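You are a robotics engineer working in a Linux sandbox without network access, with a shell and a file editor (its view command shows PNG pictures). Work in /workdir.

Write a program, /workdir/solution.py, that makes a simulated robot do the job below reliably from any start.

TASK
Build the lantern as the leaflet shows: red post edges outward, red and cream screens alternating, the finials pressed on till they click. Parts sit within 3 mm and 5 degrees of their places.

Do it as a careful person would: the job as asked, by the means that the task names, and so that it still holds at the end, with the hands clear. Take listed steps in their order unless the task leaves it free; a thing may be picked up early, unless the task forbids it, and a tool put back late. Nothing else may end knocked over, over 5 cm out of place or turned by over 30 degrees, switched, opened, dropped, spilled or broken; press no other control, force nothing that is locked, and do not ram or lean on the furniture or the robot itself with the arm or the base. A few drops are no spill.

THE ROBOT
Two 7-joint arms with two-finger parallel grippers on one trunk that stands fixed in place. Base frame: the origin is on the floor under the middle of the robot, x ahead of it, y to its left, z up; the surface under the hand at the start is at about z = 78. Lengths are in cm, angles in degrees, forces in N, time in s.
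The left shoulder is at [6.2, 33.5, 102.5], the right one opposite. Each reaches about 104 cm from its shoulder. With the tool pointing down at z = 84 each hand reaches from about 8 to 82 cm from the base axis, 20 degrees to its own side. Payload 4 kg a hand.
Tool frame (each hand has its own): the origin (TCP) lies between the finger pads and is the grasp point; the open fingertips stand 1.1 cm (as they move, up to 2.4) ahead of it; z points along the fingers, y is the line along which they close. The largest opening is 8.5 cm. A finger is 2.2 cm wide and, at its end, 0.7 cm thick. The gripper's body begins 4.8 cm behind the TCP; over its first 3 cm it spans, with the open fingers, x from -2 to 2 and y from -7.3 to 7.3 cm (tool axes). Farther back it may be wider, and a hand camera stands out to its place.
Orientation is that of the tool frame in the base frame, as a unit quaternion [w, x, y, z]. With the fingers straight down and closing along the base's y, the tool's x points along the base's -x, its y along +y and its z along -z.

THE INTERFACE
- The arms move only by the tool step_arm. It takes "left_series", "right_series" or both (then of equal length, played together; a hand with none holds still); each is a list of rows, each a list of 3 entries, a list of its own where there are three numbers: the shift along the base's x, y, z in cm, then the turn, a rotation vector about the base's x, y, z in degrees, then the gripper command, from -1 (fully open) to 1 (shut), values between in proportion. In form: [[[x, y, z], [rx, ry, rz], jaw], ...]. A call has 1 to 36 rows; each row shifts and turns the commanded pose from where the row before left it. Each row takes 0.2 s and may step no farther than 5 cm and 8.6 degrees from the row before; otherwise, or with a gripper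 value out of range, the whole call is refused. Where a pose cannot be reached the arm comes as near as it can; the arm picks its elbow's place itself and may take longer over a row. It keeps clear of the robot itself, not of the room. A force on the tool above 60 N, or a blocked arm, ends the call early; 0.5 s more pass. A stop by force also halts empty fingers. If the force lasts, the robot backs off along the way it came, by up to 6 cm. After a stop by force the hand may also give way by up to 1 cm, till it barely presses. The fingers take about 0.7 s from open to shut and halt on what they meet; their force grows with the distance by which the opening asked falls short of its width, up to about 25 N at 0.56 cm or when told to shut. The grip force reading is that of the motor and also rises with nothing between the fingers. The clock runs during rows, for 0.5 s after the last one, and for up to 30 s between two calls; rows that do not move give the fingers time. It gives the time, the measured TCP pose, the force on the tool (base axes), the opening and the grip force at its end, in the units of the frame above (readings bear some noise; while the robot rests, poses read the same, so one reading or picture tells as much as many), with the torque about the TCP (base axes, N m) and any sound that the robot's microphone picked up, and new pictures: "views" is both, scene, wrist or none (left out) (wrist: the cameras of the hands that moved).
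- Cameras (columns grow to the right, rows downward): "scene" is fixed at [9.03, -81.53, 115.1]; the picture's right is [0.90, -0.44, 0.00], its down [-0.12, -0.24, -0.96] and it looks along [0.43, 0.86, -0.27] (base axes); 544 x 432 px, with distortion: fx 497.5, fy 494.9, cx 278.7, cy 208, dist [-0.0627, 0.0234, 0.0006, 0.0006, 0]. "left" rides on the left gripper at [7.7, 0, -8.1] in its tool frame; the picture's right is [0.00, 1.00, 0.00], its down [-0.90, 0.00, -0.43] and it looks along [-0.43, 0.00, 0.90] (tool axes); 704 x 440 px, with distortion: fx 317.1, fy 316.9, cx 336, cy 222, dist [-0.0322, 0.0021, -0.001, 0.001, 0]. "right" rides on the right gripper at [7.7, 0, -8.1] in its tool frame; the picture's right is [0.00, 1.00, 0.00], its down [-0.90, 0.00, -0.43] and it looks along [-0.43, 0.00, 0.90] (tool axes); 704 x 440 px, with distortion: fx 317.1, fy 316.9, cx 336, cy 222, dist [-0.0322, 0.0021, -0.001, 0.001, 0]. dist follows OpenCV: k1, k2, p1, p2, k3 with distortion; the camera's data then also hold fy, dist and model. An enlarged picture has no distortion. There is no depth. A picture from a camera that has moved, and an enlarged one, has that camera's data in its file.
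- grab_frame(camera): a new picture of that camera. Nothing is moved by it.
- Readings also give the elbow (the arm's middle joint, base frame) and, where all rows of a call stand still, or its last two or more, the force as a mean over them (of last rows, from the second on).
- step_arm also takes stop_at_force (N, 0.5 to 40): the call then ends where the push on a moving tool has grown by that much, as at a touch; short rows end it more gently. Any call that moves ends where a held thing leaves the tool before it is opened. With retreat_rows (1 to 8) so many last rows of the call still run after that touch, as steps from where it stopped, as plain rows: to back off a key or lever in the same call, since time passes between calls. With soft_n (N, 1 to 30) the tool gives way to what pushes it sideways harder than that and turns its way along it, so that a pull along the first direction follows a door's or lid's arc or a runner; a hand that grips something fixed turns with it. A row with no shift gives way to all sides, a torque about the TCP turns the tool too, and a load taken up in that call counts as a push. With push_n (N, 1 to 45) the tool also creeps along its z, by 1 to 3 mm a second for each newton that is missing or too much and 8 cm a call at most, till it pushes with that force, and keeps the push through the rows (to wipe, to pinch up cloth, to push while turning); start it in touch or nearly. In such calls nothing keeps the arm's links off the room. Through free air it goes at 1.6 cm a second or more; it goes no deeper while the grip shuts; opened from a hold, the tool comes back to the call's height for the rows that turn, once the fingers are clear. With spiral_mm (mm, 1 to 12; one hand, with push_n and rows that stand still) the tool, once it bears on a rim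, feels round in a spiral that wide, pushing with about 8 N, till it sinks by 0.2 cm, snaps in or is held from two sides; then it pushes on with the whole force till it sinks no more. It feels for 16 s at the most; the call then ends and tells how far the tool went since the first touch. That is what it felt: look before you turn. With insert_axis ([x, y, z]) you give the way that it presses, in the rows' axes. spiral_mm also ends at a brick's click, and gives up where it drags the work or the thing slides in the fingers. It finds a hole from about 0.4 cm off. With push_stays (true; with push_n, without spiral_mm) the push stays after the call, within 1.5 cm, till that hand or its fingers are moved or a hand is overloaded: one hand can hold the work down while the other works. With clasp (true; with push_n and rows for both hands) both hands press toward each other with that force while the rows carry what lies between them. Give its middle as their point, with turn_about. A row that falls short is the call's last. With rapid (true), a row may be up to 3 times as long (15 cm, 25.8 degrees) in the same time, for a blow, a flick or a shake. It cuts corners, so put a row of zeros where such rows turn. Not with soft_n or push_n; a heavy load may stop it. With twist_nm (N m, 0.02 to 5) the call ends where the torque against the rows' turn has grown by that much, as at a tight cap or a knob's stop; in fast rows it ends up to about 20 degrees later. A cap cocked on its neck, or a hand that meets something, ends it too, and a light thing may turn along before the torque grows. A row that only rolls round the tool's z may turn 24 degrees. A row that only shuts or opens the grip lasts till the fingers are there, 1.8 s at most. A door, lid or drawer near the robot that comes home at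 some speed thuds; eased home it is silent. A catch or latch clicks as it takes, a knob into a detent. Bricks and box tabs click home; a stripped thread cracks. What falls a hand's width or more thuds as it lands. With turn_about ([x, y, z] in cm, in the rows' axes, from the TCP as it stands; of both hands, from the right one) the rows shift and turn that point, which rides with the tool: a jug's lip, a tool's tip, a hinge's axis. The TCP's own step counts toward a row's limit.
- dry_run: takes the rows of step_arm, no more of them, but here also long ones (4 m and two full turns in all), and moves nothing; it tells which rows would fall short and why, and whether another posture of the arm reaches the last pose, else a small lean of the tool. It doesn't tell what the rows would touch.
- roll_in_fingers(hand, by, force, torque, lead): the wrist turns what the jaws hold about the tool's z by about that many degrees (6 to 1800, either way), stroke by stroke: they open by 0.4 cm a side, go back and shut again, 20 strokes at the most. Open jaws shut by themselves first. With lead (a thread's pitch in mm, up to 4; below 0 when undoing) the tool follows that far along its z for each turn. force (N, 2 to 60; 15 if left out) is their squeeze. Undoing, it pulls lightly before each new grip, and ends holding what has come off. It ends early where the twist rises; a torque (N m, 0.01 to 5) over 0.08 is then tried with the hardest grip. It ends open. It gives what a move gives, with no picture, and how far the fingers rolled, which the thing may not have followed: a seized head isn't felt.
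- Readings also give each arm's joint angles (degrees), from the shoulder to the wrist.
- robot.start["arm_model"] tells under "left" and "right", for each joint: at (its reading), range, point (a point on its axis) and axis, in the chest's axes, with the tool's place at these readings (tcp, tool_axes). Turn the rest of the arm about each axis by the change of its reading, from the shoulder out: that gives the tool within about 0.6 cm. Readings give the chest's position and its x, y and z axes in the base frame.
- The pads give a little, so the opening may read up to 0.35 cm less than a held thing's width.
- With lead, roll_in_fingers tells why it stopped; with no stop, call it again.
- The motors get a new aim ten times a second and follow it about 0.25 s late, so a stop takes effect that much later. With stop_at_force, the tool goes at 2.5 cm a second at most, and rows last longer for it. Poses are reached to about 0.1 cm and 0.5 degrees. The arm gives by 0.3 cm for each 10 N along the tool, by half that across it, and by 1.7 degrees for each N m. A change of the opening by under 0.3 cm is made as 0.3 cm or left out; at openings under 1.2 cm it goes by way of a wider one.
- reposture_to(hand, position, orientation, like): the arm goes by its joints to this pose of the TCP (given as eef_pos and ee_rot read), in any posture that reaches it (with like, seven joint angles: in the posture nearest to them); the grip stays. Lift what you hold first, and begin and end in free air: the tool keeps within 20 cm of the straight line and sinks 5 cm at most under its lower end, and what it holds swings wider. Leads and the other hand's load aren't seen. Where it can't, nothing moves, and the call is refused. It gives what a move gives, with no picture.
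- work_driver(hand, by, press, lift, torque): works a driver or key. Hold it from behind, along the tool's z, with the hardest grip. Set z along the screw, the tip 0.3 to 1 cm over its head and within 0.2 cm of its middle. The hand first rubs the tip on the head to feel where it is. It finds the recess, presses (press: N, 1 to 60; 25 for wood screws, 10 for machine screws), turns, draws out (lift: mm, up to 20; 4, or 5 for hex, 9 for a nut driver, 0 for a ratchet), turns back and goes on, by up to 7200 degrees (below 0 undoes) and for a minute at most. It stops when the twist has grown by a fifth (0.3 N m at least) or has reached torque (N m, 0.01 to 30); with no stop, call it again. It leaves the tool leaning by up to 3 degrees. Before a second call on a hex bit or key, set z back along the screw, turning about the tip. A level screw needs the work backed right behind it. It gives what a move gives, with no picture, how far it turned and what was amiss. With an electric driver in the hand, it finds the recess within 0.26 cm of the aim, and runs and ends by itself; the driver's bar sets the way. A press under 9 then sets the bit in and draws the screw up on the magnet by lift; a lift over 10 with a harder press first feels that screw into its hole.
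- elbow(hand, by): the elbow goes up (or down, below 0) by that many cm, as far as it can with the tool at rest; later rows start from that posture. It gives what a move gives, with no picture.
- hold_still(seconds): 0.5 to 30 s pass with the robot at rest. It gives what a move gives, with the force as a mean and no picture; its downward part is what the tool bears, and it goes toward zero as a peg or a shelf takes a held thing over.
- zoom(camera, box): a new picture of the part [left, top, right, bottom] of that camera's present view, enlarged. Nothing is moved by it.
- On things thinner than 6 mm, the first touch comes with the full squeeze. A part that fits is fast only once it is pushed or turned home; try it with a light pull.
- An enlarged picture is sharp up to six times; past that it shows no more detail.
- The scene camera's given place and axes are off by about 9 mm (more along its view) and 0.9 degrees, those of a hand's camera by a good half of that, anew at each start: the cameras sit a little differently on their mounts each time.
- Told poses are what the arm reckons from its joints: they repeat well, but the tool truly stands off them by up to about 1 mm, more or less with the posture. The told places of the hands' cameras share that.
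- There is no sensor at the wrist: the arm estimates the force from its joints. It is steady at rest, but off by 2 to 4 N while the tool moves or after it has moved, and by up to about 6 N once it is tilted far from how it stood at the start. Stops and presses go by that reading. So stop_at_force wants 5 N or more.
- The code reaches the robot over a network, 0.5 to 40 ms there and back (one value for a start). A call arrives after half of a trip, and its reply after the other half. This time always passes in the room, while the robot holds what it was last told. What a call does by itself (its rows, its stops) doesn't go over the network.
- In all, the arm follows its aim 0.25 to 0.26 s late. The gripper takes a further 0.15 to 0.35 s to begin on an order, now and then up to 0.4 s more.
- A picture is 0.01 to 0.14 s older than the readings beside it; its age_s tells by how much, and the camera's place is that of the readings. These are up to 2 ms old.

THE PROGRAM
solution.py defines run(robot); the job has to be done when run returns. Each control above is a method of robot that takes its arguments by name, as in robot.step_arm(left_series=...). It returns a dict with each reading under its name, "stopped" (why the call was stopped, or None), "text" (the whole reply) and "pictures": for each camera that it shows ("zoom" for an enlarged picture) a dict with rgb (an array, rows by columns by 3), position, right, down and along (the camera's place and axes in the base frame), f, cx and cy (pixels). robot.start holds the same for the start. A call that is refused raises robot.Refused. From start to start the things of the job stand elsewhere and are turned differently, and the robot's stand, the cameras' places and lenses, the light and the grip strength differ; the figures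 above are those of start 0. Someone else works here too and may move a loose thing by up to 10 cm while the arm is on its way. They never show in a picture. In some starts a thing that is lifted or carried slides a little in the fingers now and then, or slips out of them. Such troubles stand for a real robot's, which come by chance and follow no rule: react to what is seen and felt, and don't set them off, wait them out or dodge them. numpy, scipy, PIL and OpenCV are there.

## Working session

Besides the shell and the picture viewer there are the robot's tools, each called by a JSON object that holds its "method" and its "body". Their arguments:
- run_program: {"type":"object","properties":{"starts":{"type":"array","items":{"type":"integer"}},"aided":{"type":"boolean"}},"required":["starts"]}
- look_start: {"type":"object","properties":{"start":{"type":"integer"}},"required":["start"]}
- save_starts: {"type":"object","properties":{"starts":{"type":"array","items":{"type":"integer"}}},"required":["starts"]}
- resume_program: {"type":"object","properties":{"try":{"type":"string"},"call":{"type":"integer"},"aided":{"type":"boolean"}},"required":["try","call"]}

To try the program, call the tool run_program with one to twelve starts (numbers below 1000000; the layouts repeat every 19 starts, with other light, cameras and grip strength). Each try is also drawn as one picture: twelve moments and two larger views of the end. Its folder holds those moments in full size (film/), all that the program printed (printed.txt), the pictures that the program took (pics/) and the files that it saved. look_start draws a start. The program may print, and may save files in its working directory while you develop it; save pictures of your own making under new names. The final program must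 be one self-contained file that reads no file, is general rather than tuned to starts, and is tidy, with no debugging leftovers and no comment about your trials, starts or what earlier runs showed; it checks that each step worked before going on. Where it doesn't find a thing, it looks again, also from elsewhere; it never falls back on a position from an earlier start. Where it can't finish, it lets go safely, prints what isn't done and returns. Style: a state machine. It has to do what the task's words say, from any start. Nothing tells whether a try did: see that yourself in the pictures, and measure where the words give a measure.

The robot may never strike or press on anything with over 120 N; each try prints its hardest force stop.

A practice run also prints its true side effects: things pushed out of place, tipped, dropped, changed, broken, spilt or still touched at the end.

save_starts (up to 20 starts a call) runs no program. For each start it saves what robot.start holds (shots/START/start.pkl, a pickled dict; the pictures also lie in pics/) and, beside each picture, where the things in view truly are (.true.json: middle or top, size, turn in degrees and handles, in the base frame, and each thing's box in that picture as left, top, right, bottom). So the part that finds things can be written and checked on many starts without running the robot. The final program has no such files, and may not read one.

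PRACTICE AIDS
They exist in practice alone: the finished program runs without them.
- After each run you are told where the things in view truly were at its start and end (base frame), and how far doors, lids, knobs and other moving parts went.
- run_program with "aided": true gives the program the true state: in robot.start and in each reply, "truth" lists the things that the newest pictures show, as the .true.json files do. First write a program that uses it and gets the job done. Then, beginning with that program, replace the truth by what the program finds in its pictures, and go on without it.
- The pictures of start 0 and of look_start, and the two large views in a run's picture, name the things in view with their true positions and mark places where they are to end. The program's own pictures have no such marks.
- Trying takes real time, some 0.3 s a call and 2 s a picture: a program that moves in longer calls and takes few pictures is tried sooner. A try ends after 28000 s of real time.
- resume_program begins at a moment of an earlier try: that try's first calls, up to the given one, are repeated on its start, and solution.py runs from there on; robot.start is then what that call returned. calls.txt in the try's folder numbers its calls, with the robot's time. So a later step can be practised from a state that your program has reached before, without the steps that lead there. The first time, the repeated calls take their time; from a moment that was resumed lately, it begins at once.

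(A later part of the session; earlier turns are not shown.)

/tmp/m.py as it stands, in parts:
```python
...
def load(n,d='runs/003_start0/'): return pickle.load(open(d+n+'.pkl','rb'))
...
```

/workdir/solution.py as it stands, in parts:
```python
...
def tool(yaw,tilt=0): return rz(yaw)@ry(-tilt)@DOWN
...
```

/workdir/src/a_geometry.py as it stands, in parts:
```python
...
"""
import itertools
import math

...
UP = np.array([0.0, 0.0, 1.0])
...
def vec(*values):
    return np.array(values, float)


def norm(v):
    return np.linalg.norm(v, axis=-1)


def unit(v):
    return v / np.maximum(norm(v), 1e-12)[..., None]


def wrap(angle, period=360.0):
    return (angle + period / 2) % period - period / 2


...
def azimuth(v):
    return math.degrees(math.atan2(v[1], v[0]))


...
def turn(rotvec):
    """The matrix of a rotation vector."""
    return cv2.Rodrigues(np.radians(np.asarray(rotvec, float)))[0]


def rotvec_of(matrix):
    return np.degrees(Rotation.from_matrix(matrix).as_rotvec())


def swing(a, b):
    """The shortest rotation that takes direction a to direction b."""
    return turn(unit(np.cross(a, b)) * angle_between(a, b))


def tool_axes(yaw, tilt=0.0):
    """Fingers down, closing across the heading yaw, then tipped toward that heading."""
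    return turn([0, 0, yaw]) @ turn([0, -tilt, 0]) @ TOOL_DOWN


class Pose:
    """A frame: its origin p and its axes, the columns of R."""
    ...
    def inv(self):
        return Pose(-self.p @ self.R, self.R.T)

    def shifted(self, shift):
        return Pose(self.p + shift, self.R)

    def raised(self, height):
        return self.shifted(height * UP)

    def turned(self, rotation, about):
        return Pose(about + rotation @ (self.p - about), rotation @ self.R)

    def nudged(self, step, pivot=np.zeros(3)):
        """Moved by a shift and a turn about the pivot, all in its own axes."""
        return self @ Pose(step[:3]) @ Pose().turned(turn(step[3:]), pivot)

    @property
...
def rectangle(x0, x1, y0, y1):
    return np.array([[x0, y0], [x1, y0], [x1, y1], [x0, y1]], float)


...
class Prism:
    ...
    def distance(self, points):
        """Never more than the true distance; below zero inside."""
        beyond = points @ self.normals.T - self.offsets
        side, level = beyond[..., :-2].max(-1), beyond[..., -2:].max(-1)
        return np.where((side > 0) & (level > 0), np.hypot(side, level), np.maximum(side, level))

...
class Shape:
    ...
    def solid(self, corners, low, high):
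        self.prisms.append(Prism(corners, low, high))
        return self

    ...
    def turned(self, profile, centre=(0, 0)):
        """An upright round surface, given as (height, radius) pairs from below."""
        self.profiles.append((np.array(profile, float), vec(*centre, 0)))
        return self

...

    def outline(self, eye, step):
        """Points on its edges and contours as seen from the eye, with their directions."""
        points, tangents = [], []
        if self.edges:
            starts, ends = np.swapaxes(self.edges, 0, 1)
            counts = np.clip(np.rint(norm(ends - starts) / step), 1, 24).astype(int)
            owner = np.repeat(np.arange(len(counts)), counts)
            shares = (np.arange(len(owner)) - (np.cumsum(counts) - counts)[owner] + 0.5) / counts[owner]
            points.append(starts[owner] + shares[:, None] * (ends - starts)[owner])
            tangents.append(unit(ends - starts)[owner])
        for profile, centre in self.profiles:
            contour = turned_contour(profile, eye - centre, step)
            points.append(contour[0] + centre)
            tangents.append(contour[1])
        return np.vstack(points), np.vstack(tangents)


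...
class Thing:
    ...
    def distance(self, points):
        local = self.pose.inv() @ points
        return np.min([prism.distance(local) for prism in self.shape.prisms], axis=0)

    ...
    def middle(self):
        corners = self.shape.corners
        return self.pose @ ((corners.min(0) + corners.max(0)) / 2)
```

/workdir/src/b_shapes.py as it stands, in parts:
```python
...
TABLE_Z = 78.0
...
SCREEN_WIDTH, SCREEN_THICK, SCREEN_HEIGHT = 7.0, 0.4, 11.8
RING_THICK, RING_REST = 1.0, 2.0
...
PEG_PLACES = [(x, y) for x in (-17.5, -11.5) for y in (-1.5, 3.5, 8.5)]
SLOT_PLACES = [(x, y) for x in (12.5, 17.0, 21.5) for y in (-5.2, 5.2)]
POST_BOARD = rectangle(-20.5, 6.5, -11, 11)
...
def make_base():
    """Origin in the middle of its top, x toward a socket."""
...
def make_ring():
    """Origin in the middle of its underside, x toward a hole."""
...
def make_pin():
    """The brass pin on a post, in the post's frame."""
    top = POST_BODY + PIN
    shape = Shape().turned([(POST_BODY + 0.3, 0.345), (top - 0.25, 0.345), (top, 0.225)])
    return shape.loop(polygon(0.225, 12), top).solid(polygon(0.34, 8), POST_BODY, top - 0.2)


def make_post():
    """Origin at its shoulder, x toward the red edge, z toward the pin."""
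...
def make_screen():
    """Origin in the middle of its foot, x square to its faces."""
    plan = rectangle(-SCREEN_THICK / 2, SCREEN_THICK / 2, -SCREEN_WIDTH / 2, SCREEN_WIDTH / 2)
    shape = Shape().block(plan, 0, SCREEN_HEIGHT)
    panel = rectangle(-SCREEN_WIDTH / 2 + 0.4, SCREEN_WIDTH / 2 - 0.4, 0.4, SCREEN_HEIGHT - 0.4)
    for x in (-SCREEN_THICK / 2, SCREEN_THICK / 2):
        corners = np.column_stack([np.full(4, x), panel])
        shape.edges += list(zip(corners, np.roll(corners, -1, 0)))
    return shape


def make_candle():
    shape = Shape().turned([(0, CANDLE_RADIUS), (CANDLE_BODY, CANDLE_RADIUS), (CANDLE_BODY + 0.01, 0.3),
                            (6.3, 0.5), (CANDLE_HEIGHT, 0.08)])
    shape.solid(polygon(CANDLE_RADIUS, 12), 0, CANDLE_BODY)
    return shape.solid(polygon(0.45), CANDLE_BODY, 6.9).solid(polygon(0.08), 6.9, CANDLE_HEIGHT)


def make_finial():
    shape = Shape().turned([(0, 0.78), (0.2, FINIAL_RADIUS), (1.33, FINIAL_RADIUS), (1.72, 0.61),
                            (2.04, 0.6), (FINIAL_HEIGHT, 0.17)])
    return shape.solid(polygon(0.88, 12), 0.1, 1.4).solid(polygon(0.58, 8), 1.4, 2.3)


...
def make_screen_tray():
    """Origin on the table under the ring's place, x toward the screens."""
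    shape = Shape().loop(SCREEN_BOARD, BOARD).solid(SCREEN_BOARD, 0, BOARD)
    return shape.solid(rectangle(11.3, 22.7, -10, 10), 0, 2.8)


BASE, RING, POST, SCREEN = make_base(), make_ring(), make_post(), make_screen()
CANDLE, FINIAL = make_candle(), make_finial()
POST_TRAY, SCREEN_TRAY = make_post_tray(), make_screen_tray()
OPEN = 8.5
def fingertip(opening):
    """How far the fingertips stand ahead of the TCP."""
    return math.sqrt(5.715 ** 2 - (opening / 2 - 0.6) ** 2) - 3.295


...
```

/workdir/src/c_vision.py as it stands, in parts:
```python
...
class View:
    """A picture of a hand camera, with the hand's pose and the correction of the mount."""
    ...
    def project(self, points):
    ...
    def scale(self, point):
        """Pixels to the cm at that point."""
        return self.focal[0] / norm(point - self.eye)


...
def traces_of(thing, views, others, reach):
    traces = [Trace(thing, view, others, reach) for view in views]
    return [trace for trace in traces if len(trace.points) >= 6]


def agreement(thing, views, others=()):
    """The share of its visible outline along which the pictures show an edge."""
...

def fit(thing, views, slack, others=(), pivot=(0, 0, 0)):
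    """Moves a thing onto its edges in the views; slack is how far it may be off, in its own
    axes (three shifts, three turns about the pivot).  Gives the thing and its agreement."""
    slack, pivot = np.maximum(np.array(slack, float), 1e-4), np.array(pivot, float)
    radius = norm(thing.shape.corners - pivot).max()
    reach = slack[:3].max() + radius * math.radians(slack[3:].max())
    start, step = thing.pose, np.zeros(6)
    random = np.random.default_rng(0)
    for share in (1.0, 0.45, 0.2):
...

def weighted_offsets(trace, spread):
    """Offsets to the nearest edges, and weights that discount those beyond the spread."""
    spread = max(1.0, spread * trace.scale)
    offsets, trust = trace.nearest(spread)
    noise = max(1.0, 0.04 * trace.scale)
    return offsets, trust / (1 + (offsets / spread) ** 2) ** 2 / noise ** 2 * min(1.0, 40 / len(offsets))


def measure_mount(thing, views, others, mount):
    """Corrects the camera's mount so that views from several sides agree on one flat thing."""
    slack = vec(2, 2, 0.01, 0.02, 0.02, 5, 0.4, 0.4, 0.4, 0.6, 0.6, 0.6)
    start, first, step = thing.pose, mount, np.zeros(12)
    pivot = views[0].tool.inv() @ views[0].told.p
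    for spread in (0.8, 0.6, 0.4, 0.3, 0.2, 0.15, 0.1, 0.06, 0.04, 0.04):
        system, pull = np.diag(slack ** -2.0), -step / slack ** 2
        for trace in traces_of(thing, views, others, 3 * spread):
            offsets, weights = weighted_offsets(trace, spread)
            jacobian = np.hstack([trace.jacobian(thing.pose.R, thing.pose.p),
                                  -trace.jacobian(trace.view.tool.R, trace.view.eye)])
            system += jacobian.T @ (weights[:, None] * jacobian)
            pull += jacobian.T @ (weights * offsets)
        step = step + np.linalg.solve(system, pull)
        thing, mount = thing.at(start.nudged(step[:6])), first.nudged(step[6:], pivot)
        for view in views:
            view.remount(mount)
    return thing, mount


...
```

View /tmp/a.png

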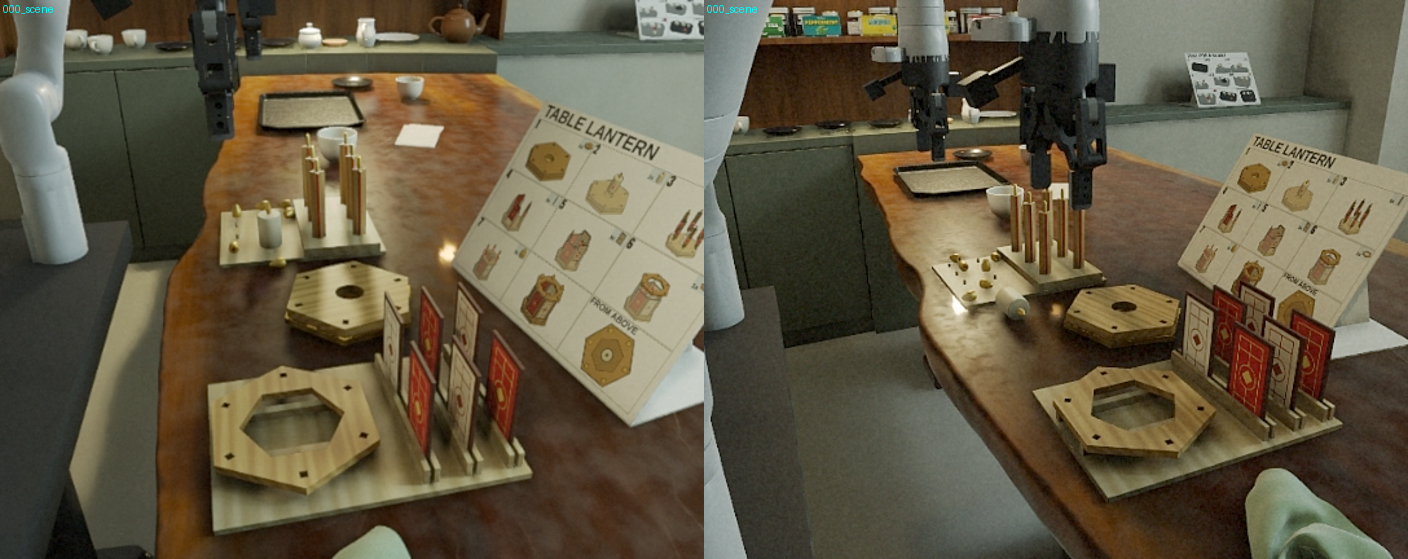

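```bash
cd /workdir
python3 - <<'EOF'
s=open('src/b_shapes.py').read()
s=s.replace("+ 0.4, SCREEN_WIDTH / 2 - 0.4, 0.4, SCREEN_HEIGHT - 0.4","+ 0.6, SCREEN_WIDTH / 2 - 0.6, 0.6, SCREEN_HEIGHT - 0.6")
s=s.replace('''    return shape.solid(rectangle(11.3, 22.7, -10, 10), 0, 2.8)
''','''    for y in (-4, 4):
        shape.solid(rectangle(-8, 8, y - 0.6, y + 0.6), 0, RING_REST)
    for x in SLOT_ROWS:
        shape.solid(rectangle(x - 0.8, x + 0.8, -10, 10), 0, 2.8)
    return shape
''')
s=s.replace("SLOT_PLACES = [(x, y) for x in (12.5, 17.0, 21.5) for y in (-5.2, 5.2)]","SLOT_ROWS = (12.5, 17.0, 21.5)\nSLOT_PLACES = [(x, y) for x in SLOT_ROWS for y in (-5.2, 5.2)]")
s=s.replace("BASE, RING, POST, SCREEN = make_base(), make_ring(), make_post(), make_screen()\nCANDLE, FINIAL = make_candle(), make_finial()","BASE, RING, POST, SCREEN = make_base(), make_ring(), make_post(), make_screen()\nCANDLE, FINIAL, POST_PIN = make_candle(), make_finial(), make_pin()")
s+='''def hand_balls(opening):
    """The hand as balls (x, y, z, radius) in the tool frame; the pads' corners are sharp."""
    tip, inner, balls = fingertip(opening), opening / 2, []
    knuckle = vec(6.0, -6.2 - 2.5 * opening / OPEN)
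    for sign in (1, -1):
        balls += [(x, sign * (inner + y), tip - z, 0) for x in np.linspace(-1.1, 1.1, 7)
                  for y in (0, 0.33, 0.65) for z in (0, 0.6, 1.3, 2.4, 3.8) if z == 0 or y != 0.33]
        balls += [(x, sign * (inner + 1.25), tip - z, 0) for x in (-0.75, 0, 0.75) for z in (0.65, 1.5, 3)]
        balls += [(x, sign * y, z, 1.0) for x in (-0.9, 0.9)
                  for y, z in np.linspace(vec(inner + 1.4, tip - 4.8), knuckle, 5)]
        balls += [(0, sign * y, -6.9, 2.1) for y in (1, 3)] + [(5.2, sign * 2.6, -14.5, 2.8)]
    balls += [(0, 0, -z, 4.6) for z in (12.5, 16, 20, 24, 28, 32)]
    balls += [(x, 0, -9.8, 2.2) for x in (-3.2, 0, 3.2)] + [(7.8, 0, -9.4, 2.2), (6, 0, -11.5, 2)]
    return np.array(balls)


def clearance(balls, poses, obstacles, enough=4.0):
    """For each pose, the least gap between the balls and the obstacles or the table."""
    centres = np.array([pose @ balls[:, :3] for pose in poses])
    radii = np.broadcast_to(balls[:, 3], centres.shape[:2])
    gaps = np.minimum(centres[..., 2] - TABLE_Z - radii, enough)
    for obstacle in obstacles:
        corners = obstacle.corners
        beyond = np.maximum(corners.min(0) - centres, centres - corners.max(0)).max(-1)
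        near = beyond - radii < gaps
        if near.any():
            gaps[near] = np.minimum(gaps[near], obstacle.distance(centres[near]) - radii[near])
    return gaps.min(1)


'''
open('src/b_shapes.py','w').write(s)

s=open('src/a_geometry.py').read()
s=s.replace('''    def nudged(self, step, pivot=np.zeros(3)):
        """Moved by a shift and a turn about the pivot, all in its own axes."""
        return self @ Pose(step[:3]) @ Pose().turned(turn(step[3:]), pivot)
''','''    def nudged(self, step, frame):
        """Moved by three shifts and three turns in the given frame."""
        return frame @ Pose(step[:3], turn(step[3:])) @ frame.inv() @ self

    def angle_to(self, other):
        return float(norm(rotvec_of(self.R.T @ other.R)))
''')
s=s.replace('''    def outline(self, eye, step):''','''    @functools.cached_property
    def balls(self):
        """Points along the edges of its prisms, as balls without a radius."""
        points = []
        for prism in self.prisms:
            low, high = np.split(prism.corners, 2)
            for a, b in zip([*low, *high, *low], [*np.roll(low, 1, 0), *np.roll(high, 1, 0), *high]):
                points.append(np.linspace(a, b, 2 + int(norm(b - a) / 1.5)))
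        points = np.unique(np.vstack(points).round(2), axis=0)
        return np.column_stack([points, np.zeros(len(points))])

    def outline(self, eye, step):''')
s=s.replace("import itertools\n","import functools\nimport itertools\n")
s=s.replace('''        return self.pose @ ((corners.min(0) + corners.max(0)) / 2)
''','''        return self.pose @ ((corners.min(0) + corners.max(0)) / 2)

    @property
    def balls(self):
        return np.column_stack([self.pose @ self.shape.balls[:, :3], self.shape.balls[:, 3]])

    @property
    def lying(self):
        return self.pose.lean > 45
''')
open('src/a_geometry.py','w').write(s)

s=open('src/c_vision.py').read()
old=s[s.index('def fit(thing'):s.index('def weighted_offsets')]
new='''class Fit:
    """Moves a thing onto its edges in the views.

    slack is how far it may be off: three shifts and three turns in the frame, by default its own.
    """

    def __init__(self, thing, views, slack, others=(), frame=None):
        self.thing, self.views, self.others = thing, views, others
        self.slack = np.maximum(np.array(slack, float), 1e-4)
        self.start, self.frame, self.step = thing.pose, frame or thing.pose, np.zeros(6)
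        radius = norm(thing.corners - self.frame.p).max()
        self.reach = self.slack[:3].max() + radius * math.radians(self.slack[3:].max())
        self.random = np.random.default_rng(0)
        self.score = 0.0

    def advance(self, step):
        self.step = self.step + step
        self.thing = self.thing.at(self.start.nudged(self.step, self.frame))

    def jacobian(self, trace):
        return trace.jacobian(self.frame.R, self.frame @ self.step[:3])

    def search(self, share):
        """Takes the best of many poses within that share of the slack."""
        tries = self.random.normal(size=(1500, 6)) * self.slack * share
        tries[0] = 0
        merit, count = np.zeros(len(tries)), 0
        for trace in traces_of(self.thing, self.views, self.others, 2.5 * self.reach * share):
            blur = max(0.7, 0.12 * self.reach * share * trace.scale)
            ridge = ndimage.maximum_filter1d(trace.evidence * trace.peaks, int(blur) | 1, axis=1)
            ridge = ndimage.gaussian_filter1d(ridge, blur / 2 + 0.4, axis=1)
            some = np.arange(0, len(ridge), 1 + len(ridge) // 250)
            columns = np.rint(self.jacobian(trace)[some] @ tries.T).astype(int) + trace.half
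            merit += ridge[some[:, None], np.clip(columns, 0, 2 * trace.half)].sum(0)
            count += len(some)
        merit = merit / max(count, 1) - 0.003 * (((self.step + tries) / self.slack) ** 2).sum(1)
        self.advance(tries[merit.argmax()])
        self.score = merit.max()
        return self

    def polish(self):
        """Narrows the search, then settles by least squares; the score is the agreement."""
        self.search(0.45).search(0.2)
        for spread in (0.15, 0.1, 0.06, 0.04, 0.04):
            system, pull = np.diag(self.slack ** -2.0), -self.step / self.slack ** 2
            for trace in traces_of(self.thing, self.views, self.others, 3 * spread):
                offsets, weights = weighted_offsets(trace, spread)
                jacobian = self.jacobian(trace)
                system += jacobian.T @ (weights[:, None] * jacobian)
                pull += jacobian.T @ (weights * offsets)
            self.advance(np.linalg.solve(system, pull))
        self.score = agreement(self.thing, self.views, self.others)
        return self


def best_fit(fits, keep=3):
    """Of several first guesses, the thing that agrees best with the views, and its agreement."""
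    hopeful = sorted((each.search(1.0) for each in fits), key=lambda each: -each.score)[:keep]
    best = max((each.polish() for each in hopeful), key=lambda each: each.score)
    return best.thing, best.score


def fit(thing, views, slack, others=(), frame=None):
    return best_fit([Fit(thing, views, slack, others, frame)])


'''
s=s.replace(old,new)
s=s.replace("    pivot = views[0].tool.inv() @ views[0].told.p\n","    lens = Pose(views[0].tool.inv() @ views[0].told.p)\n")
s=s.replace("thing.at(start.nudged(step[:6])), first.nudged(step[6:], pivot)","thing.at(start.nudged(step[:6], start)), first.nudged(step[6:], lens)")
open('src/c_vision.py','w').write(s)
EOF
cat > src/d_arm.py <<'EOF'
# ---------------------------------------------------------------------------------- arms

UPPER_ARM, FOREARM, WRIST = 42.1, 31.4, 30.95
NEAREST, FARTHEST = 26.0, 71.5      # the wrist from the shoulder
MARGIN = 2.0                        # room left round things on the way
ROW_SHIFT, ROW_TURN, ROWS = 4.5, 8.2, 36


class Setback(Exception):
    """Something did not go as planned."""


class Rig:
    """The robot and its newest readings."""

    def __init__(self, robot):
        self.robot, self.reading, self.clicks = robot, robot.start, 0

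    def call(self, name, **arguments):
        try:
            reply = getattr(self.robot, name)(**arguments)
        except self.robot.Refused as refusal:
            raise Setback(f"{name} was refused: {refusal}") from refusal
        if "left_eef_pos" in reply:
            self.reading = reply
        heard = [line for line in reply["text"].splitlines() if "heard" in line]
        self.clicks += any("snap" in line or "click" in line for line in heard)
        return reply


def blend(start, goal, way_round=0):
    """The poses from start to goal, as a function of the share of the way.

    The fingers' direction swings the short way; the roll about them may go the long way round.
    """
    def parts(pose):
        swung = swing(-UP, pose.axis)
        return rotvec_of(swung), azimuth(swung.T @ -pose.R[:, 0])

    (swing0, yaw0), (swing1, yaw1) = parts(start), parts(goal)
    roll = wrap(yaw1 - yaw0)
    roll -= way_round * math.copysign(360, roll)

    def at(share):
        axes = turn(swing0 + share * (swing1 - swing0)) @ tool_axes(yaw0 + share * roll)
        return Pose(start.p + share * (goal.p - start.p), axes)

    return at, math.hypot(roll, norm(swing1 - swing0))


def leg(start, goal, way_round=0, stride=2.0):
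    """Poses from start (left out) to goal, near enough together to be checked."""
    at, angle = blend(start, goal, way_round)
    count = max(1, math.ceil(norm(goal.p - start.p) / stride), math.ceil(angle / 7.5))
    return [at((k + 1) / count) for k in range(count)]


def paced(start, poses):
    """The same way as rows the arm can take, easing in and out."""
    poses = [start] + poses
    lengths = [max(norm(b.p - a.p) / ROW_SHIFT, a.angle_to(b) / ROW_TURN, 1e-6) for a, b in zip(poses, poses[1:])]
    marks = np.r_[0, np.cumsum(lengths)]
    for count in itertools.count(1):
        speeds = np.minimum(1, 0.4 * np.minimum(np.arange(count) + 1, count - np.arange(count)))
        if speeds.sum() >= marks[-1]:
            break
    rows = []
    for mark in np.cumsum(speeds) / speeds.sum() * marks[-1]:
        k = min(np.searchsorted(marks, mark), len(lengths)) - 1
        rows.append(blend(poses[k], poses[k + 1])[0]((mark - marks[k]) / lengths[k]))
    return rows


class Arm:
    """One arm with its gripper and camera."""

    def __init__(self, rig, side):
        self.rig, self.side = rig, side
        self.sign = 1 if side == "left" else -1
        start = rig.reading
        chest = Pose(start["chest position"], np.transpose(start["chest axes"]))
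        self.shoulder = chest @ start["arm_model"][side]["point"][1]
        picture = start["pictures"][side]
        self.lens = self.pose.inv() @ picture["position"]
        self.gaze = self.pose.R.T @ picture["along"]
        self.mount = Pose()         # correction of the camera's told place
        self.wood = None            # the trays' colour in this camera
        self.gap = OPEN             # the opening asked for
        self.load = None            # the thing held, in the tool frame
        self.width = 0.0            # the opening on it
        self.latest = None          # the newest whole picture
        self.rest = Pose(self.shoulder + vec(33, 8 * self.sign, 8), tool_axes(-60 * self.sign + 180))

    def read(self, name):
        return self.rig.reading[f"{self.side}_{name}"]

    @property
    def pose(self):
        w, x, y, z = self.read("ee_rot")
        return Pose(self.read("eef_pos"), Rotation.from_quat([x, y, z, w]).as_matrix())

    @property
    def held(self):
        return self.load.at(self.pose @ self.load.pose)

    def balls(self, gap=None):
        if self.load:
            return np.vstack([hand_balls(self.width), self.load.balls])
        return hand_balls(max(self.gap, gap or 0))

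    # kinematics

    def joints(self, poses):
        """The joint angles with the elbow on top, and the wrist's distance from the shoulder."""
        def angle(a, b, about):
            return np.degrees(np.arctan2((np.cross(a, b) * about).sum(-1), (a * b).sum(-1)))

        axes = np.array([pose.R for pose in poses])
        fingers = axes[:, :, 2]
        to_wrist = np.array([pose.p for pose in poses]) - WRIST * fingers - self.shoulder
        line, span = unit(to_wrist), np.clip(norm(to_wrist), 12, 73.4)[:, None]
        hinge = unit(np.cross(UP, line))
        foot = (UPPER_ARM ** 2 - FOREARM ** 2 + span ** 2) / (2 * span)
        upper = unit(foot * line + np.sqrt(UPPER_ARM ** 2 - foot ** 2) * np.cross(line, hinge))
        fore = unit(span * line - UPPER_ARM * upper)
        bend = unit(np.cross(fore, fingers))
        angles = np.column_stack([-np.degrees(np.arctan2(line[:, 1], line[:, 0])), angle(UP, upper, hinge),
                                  0 * line[:, 0], angle(upper, fore, hinge), angle(hinge, bend, fore),
                                  angle(fore, fingers, bend), angle(bend, -axes[:, :, 1], fingers)])
        angles[:, ::2] *= self.sign
        return angles, norm(to_wrist)

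    def strain(self, poses, moving=False):
        """0 for easy poses, 1 at the edge of what the arm can do.  A way is followed from
        the present joint angles on, so that no wrist joint is wound past its end."""
        angles, span = self.joints(poses)
        rolls = angles[:, [4, 6]]
        if moving:
            rolls = np.unwrap(rolls, period=360, axis=0)
            rolls += 360 * np.round((np.array(self.read("joint angles"))[[4, 6]] - rolls[0]) / 360)
        shares = [(NEAREST + 5 - span) / 5, (span - FARTHEST + 5) / 5, (np.abs(rolls[:, 0]) - 115) / 40,
                  (45 - angles[:, 5]) / 25, (angles[:, 5] - 104) / 11, (np.abs(rolls[:, 1]) - 125) / 40]
        return np.maximum(np.max(shares, axis=0), 0)

    def within_reach(self, pose):
        """The pose, shifted level toward or away from the shoulder if it has to be."""
        to_wrist = pose.p - WRIST * pose.axis - self.shoulder
        level, rise = norm(to_wrist[:2]), to_wrist[2]
        least = math.sqrt(max((NEAREST + 2) ** 2 - rise ** 2, 15 ** 2))
        most = math.sqrt(max((FARTHEST - 0.5) ** 2 - rise ** 2, 15 ** 2))
        return pose.shifted(np.r_[to_wrist[:2], 0] / level * (np.clip(level, least, most) - level))

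    # motion

    def rows(self, start, poses):
        jaw = float(np.clip(1 - 2 * self.gap / OPEN, -1, 1))
        return [[(b.p - a.p).tolist(), rotvec_of(b.R @ a.R.T).tolist(), jaw] for a, b in zip([start] + poses, poses)]

    def follow(self, poses, **options):
        """Goes through the poses, a row each; tells whether something stopped it."""
        rows = self.rows(self.pose, poses)
        for first in range(0, len(rows), ROWS):
            reply = self.rig.call("step_arm", **{f"{self.side}_series": rows[first:first + ROWS]}, **options)
            self.check_load()
            if reply["stopped"]:
                return True
        return False

    def check_load(self):
        if self.load and self.read("opening") < 0.5 * self.width:
            self.load = None
            raise Setback("the part slipped out of the fingers")

    def arrive(self, rows):
        goal = rows[-1]
        if self.follow(rows + [goal]):
            raise Setback(f"the {self.side} hand was stopped on its way")
        if norm(self.pose.p - goal.p) > 0.8 or self.pose.angle_to(goal) > 4:
            raise Setback(f"the {self.side} hand fell short")

    def move(self, goal):
        """A short straight move through room known to be free."""
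        self.arrive(paced(self.pose, leg(self.pose, goal)))

    def feel(self, goal, force, careful=(0.0, 1.0)):
        """Goes straight toward the goal till it meets that force, slowly over its first and
        last stretch; gives the distance left."""
        start = self.pose
        at, length = blend(start, goal)[0], max(norm(goal.p - start.p), 1e-3)
        marks = [0.0]
        while marks[-1] < length:
            fast = min(1.0, length - careful[1] - marks[-1]) if marks[-1] >= careful[0] else 0
            marks.append(marks[-1] + max(0.2, fast))
        self.follow([at(min(mark / length, 1)) for mark in marks[1:]], stop_at_force=force)
        return float((goal.p - self.pose.p) @ (goal.p - start.p)) / length

    def set_gap(self, gap):
        """Moves the fingers alone; gives the opening they come to."""
        self.gap = min(gap, OPEN)
        self.follow([self.pose])
        return self.read("opening")

    def ways(self, goal, balls, obstacles):
        """Ways to the goal that keep clear of the obstacles, lowest first, as lists of legs."""
        start = self.pose
        room = np.minimum(clearance(balls, [start, goal], obstacles), MARGIN) - 0.2
        ease = max(1.0, *(self.strain([start, goal]) + 0.05))
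        for rise, way_round in itertools.product((None, 0, 3, 6, 9, 13, 17, 22, 28), (0, 1)):
            if rise is None:
                legs, needs = [leg(start, goal, way_round)], [room.min()]
            else:
                height = max(start.p[2], goal.p[2]) + rise
                corners = [start, start.raised(height - start.p[2]), goal.raised(height - goal.p[2]), goal]
                legs = [leg(a, b, way) for a, b, way in zip(corners, corners[1:], (0, way_round, 0))]
                needs = [room[0], MARGIN - 0.2, room[1]]
            legs = [[self.within_reach(pose) for pose in poses] for poses in legs]
            legs[-1][-1] = goal
            strain = self.strain([start] + sum(legs, []), moving=True)
            if strain[1:].max() <= max(ease, strain[0] + 0.05) and all(
                    clearance(balls, poses, obstacles).min() >= need for poses, need in zip(legs, needs)):
                yield legs

    def travel(self, goal, obstacles, gap=None):
        """Goes to the goal round the obstacles, bringing empty fingers to that opening."""
        for attempt in range(2):
            for legs in itertools.islice(self.ways(goal, self.balls(gap), obstacles), 3):
                rows, last = [], self.pose
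                for poses in legs:
                    if len(poses) > 1 or norm(poses[0].p - last.p) > 0.05 or len(legs) == 1:
                        rows += paced(last, poses) + [poses[-1]]
                        last = poses[-1]
                if self.can_follow(rows):
                    self.gap = self.gap if gap is None else gap
                    return self.arrive(rows[:-1])
            if attempt == 0:
                self.unwind(obstacles)
        raise Setback(f"the {self.side} arm finds no way there")

    def can_follow(self, poses):
        stride = math.ceil(len(poses) / ROWS)
        rows = self.rows(self.pose, poses[::-stride][::-1])
        return "fall short" not in self.rig.call("dry_run", **{f"{self.side}_series": rows})["text"]

    def is_wound(self):
        """Whether the elbow has wandered far from the top."""
        actual = np.array(self.read("joint angles"))
        plain = self.joints([self.pose])[0][0]
        return abs(actual[2]) > 110 or np.abs(wrap(actual - plain)[4:]).max() > 22

    def unwind(self, obstacles):
        """Rises into free air and takes the posture with the elbow on top."""
        for rise in range(0, 40, 4):
            high = self.within_reach(self.pose.raised(rise))
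            if clearance(self.balls(), [high], obstacles, 12)[0] >= 10:
                break
        if rise:
            self.move(high)
        upright = self.within_reach(Pose(high.p, swing(high.axis, -UP) @ high.R))
        goal = min((upright.turned(turn([0, 0, yaw]), upright.p) for yaw in (0, 30, -30, 60, -60)),
                   key=lambda pose: round(self.strain([pose])[0], 1))
        x, y, z, w = Rotation.from_matrix(goal.R).as_quat()
        self.rig.call("reposture_to", hand=self.side, position=goal.p.tolist(), orientation=[w, x, y, z],
                      like=self.joints([goal])[0][0].tolist())
        self.check_load()

    # camera

    def view_of(self, picture):
        return View(picture, self.pose, self.read("opening"), self.lens, self.mount)

    def look(self):
        self.latest = self.view_of(self.rig.call("grab_frame", camera=self.side)["pictures"][self.side])
        return self.latest

    def zoom(self, point, size):
        """An enlarged picture, size cm high, round a point of the newest whole picture."""
        whole = self.latest
        high = np.clip(size * whole.scale(point), whole.size[1] / 6, whole.size[1])
        half = whole.size * high / whole.size[1] / 2
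        centre = np.clip(whole.project(point), half, whole.size - half)
        box = [int(value) for value in np.r_[centre - half, centre + half]]
        return self.view_of(self.rig.call("zoom", camera=self.side, box=box)["pictures"]["zoom"])

    def facing(self, point, distance, yaw, tilt):
        """The tool's pose with the camera that far from the point and looking at it."""
        axes = tool_axes(yaw, tilt)
        return Pose(point - axes @ (distance * self.gaze + self.lens), axes)


EOF
cat > /tmp/t7.py <<'EOF'
exec(open('/workdir/dev/vl.py').read())
class Rb: pass
for s in (0,6,11):
    r=Rb(); r.start=pickle.load(open('shots/%d/start.pkl'%s,'rb')); rig=Rig(r)
    for h in ('left','right'):
        a=Arm(rig,h); print(a.shoulder,a.read('joint angles'),a.joints([a.pose]),a.is_wound(),a.strain([a.pose,a.rest]),a.joints([a.rest])[0])
EOF
python3 /tmp/t7.py; ls runs/008_start0/pics | head -8; grep -rh -A6 "dry" runs/00*/printed.txt | cut -c1-400 | head -20
```

```text
[  6.157  33.519 102.5  ] [17.2, 21.4, -22.0, 70.0, 7.9, 90.0, 142.2] (array([[ 31.974,  20.074,   0.   ,  70.296,   0.   ,  89.63 , 148.026]]), array([60.413])) False [0.576 0.   ] [[-13.627   3.685   0.     91.913   0.     84.402  73.627]]
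[  5.623 -33.391 102.5  ] [-42.4, 18.1, -79.1, 85.5, 17.8, 90.8, 144.2] (array([[ 16.575,   5.584,  -0.   ,  86.315,   0.033,  87.992, 163.424]]), array([54.114])) False [0.961 0.   ] [[-13.627   3.685  -0.     91.913  -0.     84.402  73.627]]
[  6.147  33.519 102.48 ] [15.2, 20.8, -23.0, 74.4, 8.0, 86.5, 142.7] (array([[ 31.147,  19.243,   0.   ,  74.735,  -0.   ,  86.023, 148.853]]), array([58.775])) False [0.596 0.   ] [[-13.627   3.685   0.     91.913   0.     84.402  73.627]]
[  6.493 -32.811 102.48 ] [110.8, -35.4, 74.7, 94.2, 34.2, 95.2, 144.2] (array([[  -5.796,    4.104,   -0.   ,   93.329,   -0.012,   82.453, -174.317]]), array([51.038])) True [1.233 0.   ] [[-13.627   3.685  -0.     91.913  -0.     84.402  73.627]]
[  6.247  33.469 102.48 ] [25.0, 37.6, -15.1, 49.0, 9.2, 94.4, 143.7] (array([[ 31.933,  36.712,   0.   ,  49.343,   0.098,  94.006, 148.188]]), array([66.94])) False [0.58 0.  ] [[-13.627   3.685   0.     91.913   0.     84.402  73.627]]
[  6.283 -33.481 102.48 ] [31.1, 28.1, 64.3, 80.5, -25.2, 86.8, -148.3] (array([[  -7.374,   19.317,   -0.   ,   79.586,   -0.   ,   81.097, -172.741]]), array([56.888])) True [1.194 0.   ] [[-13.627   3.685  -0.     91.913  -0.     84.402  73.627]]
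000_left.json
000_left.png
000_right.json
000_right.png
000_scene.json
000_scene.png
001_scene.json
001_scene.png
```

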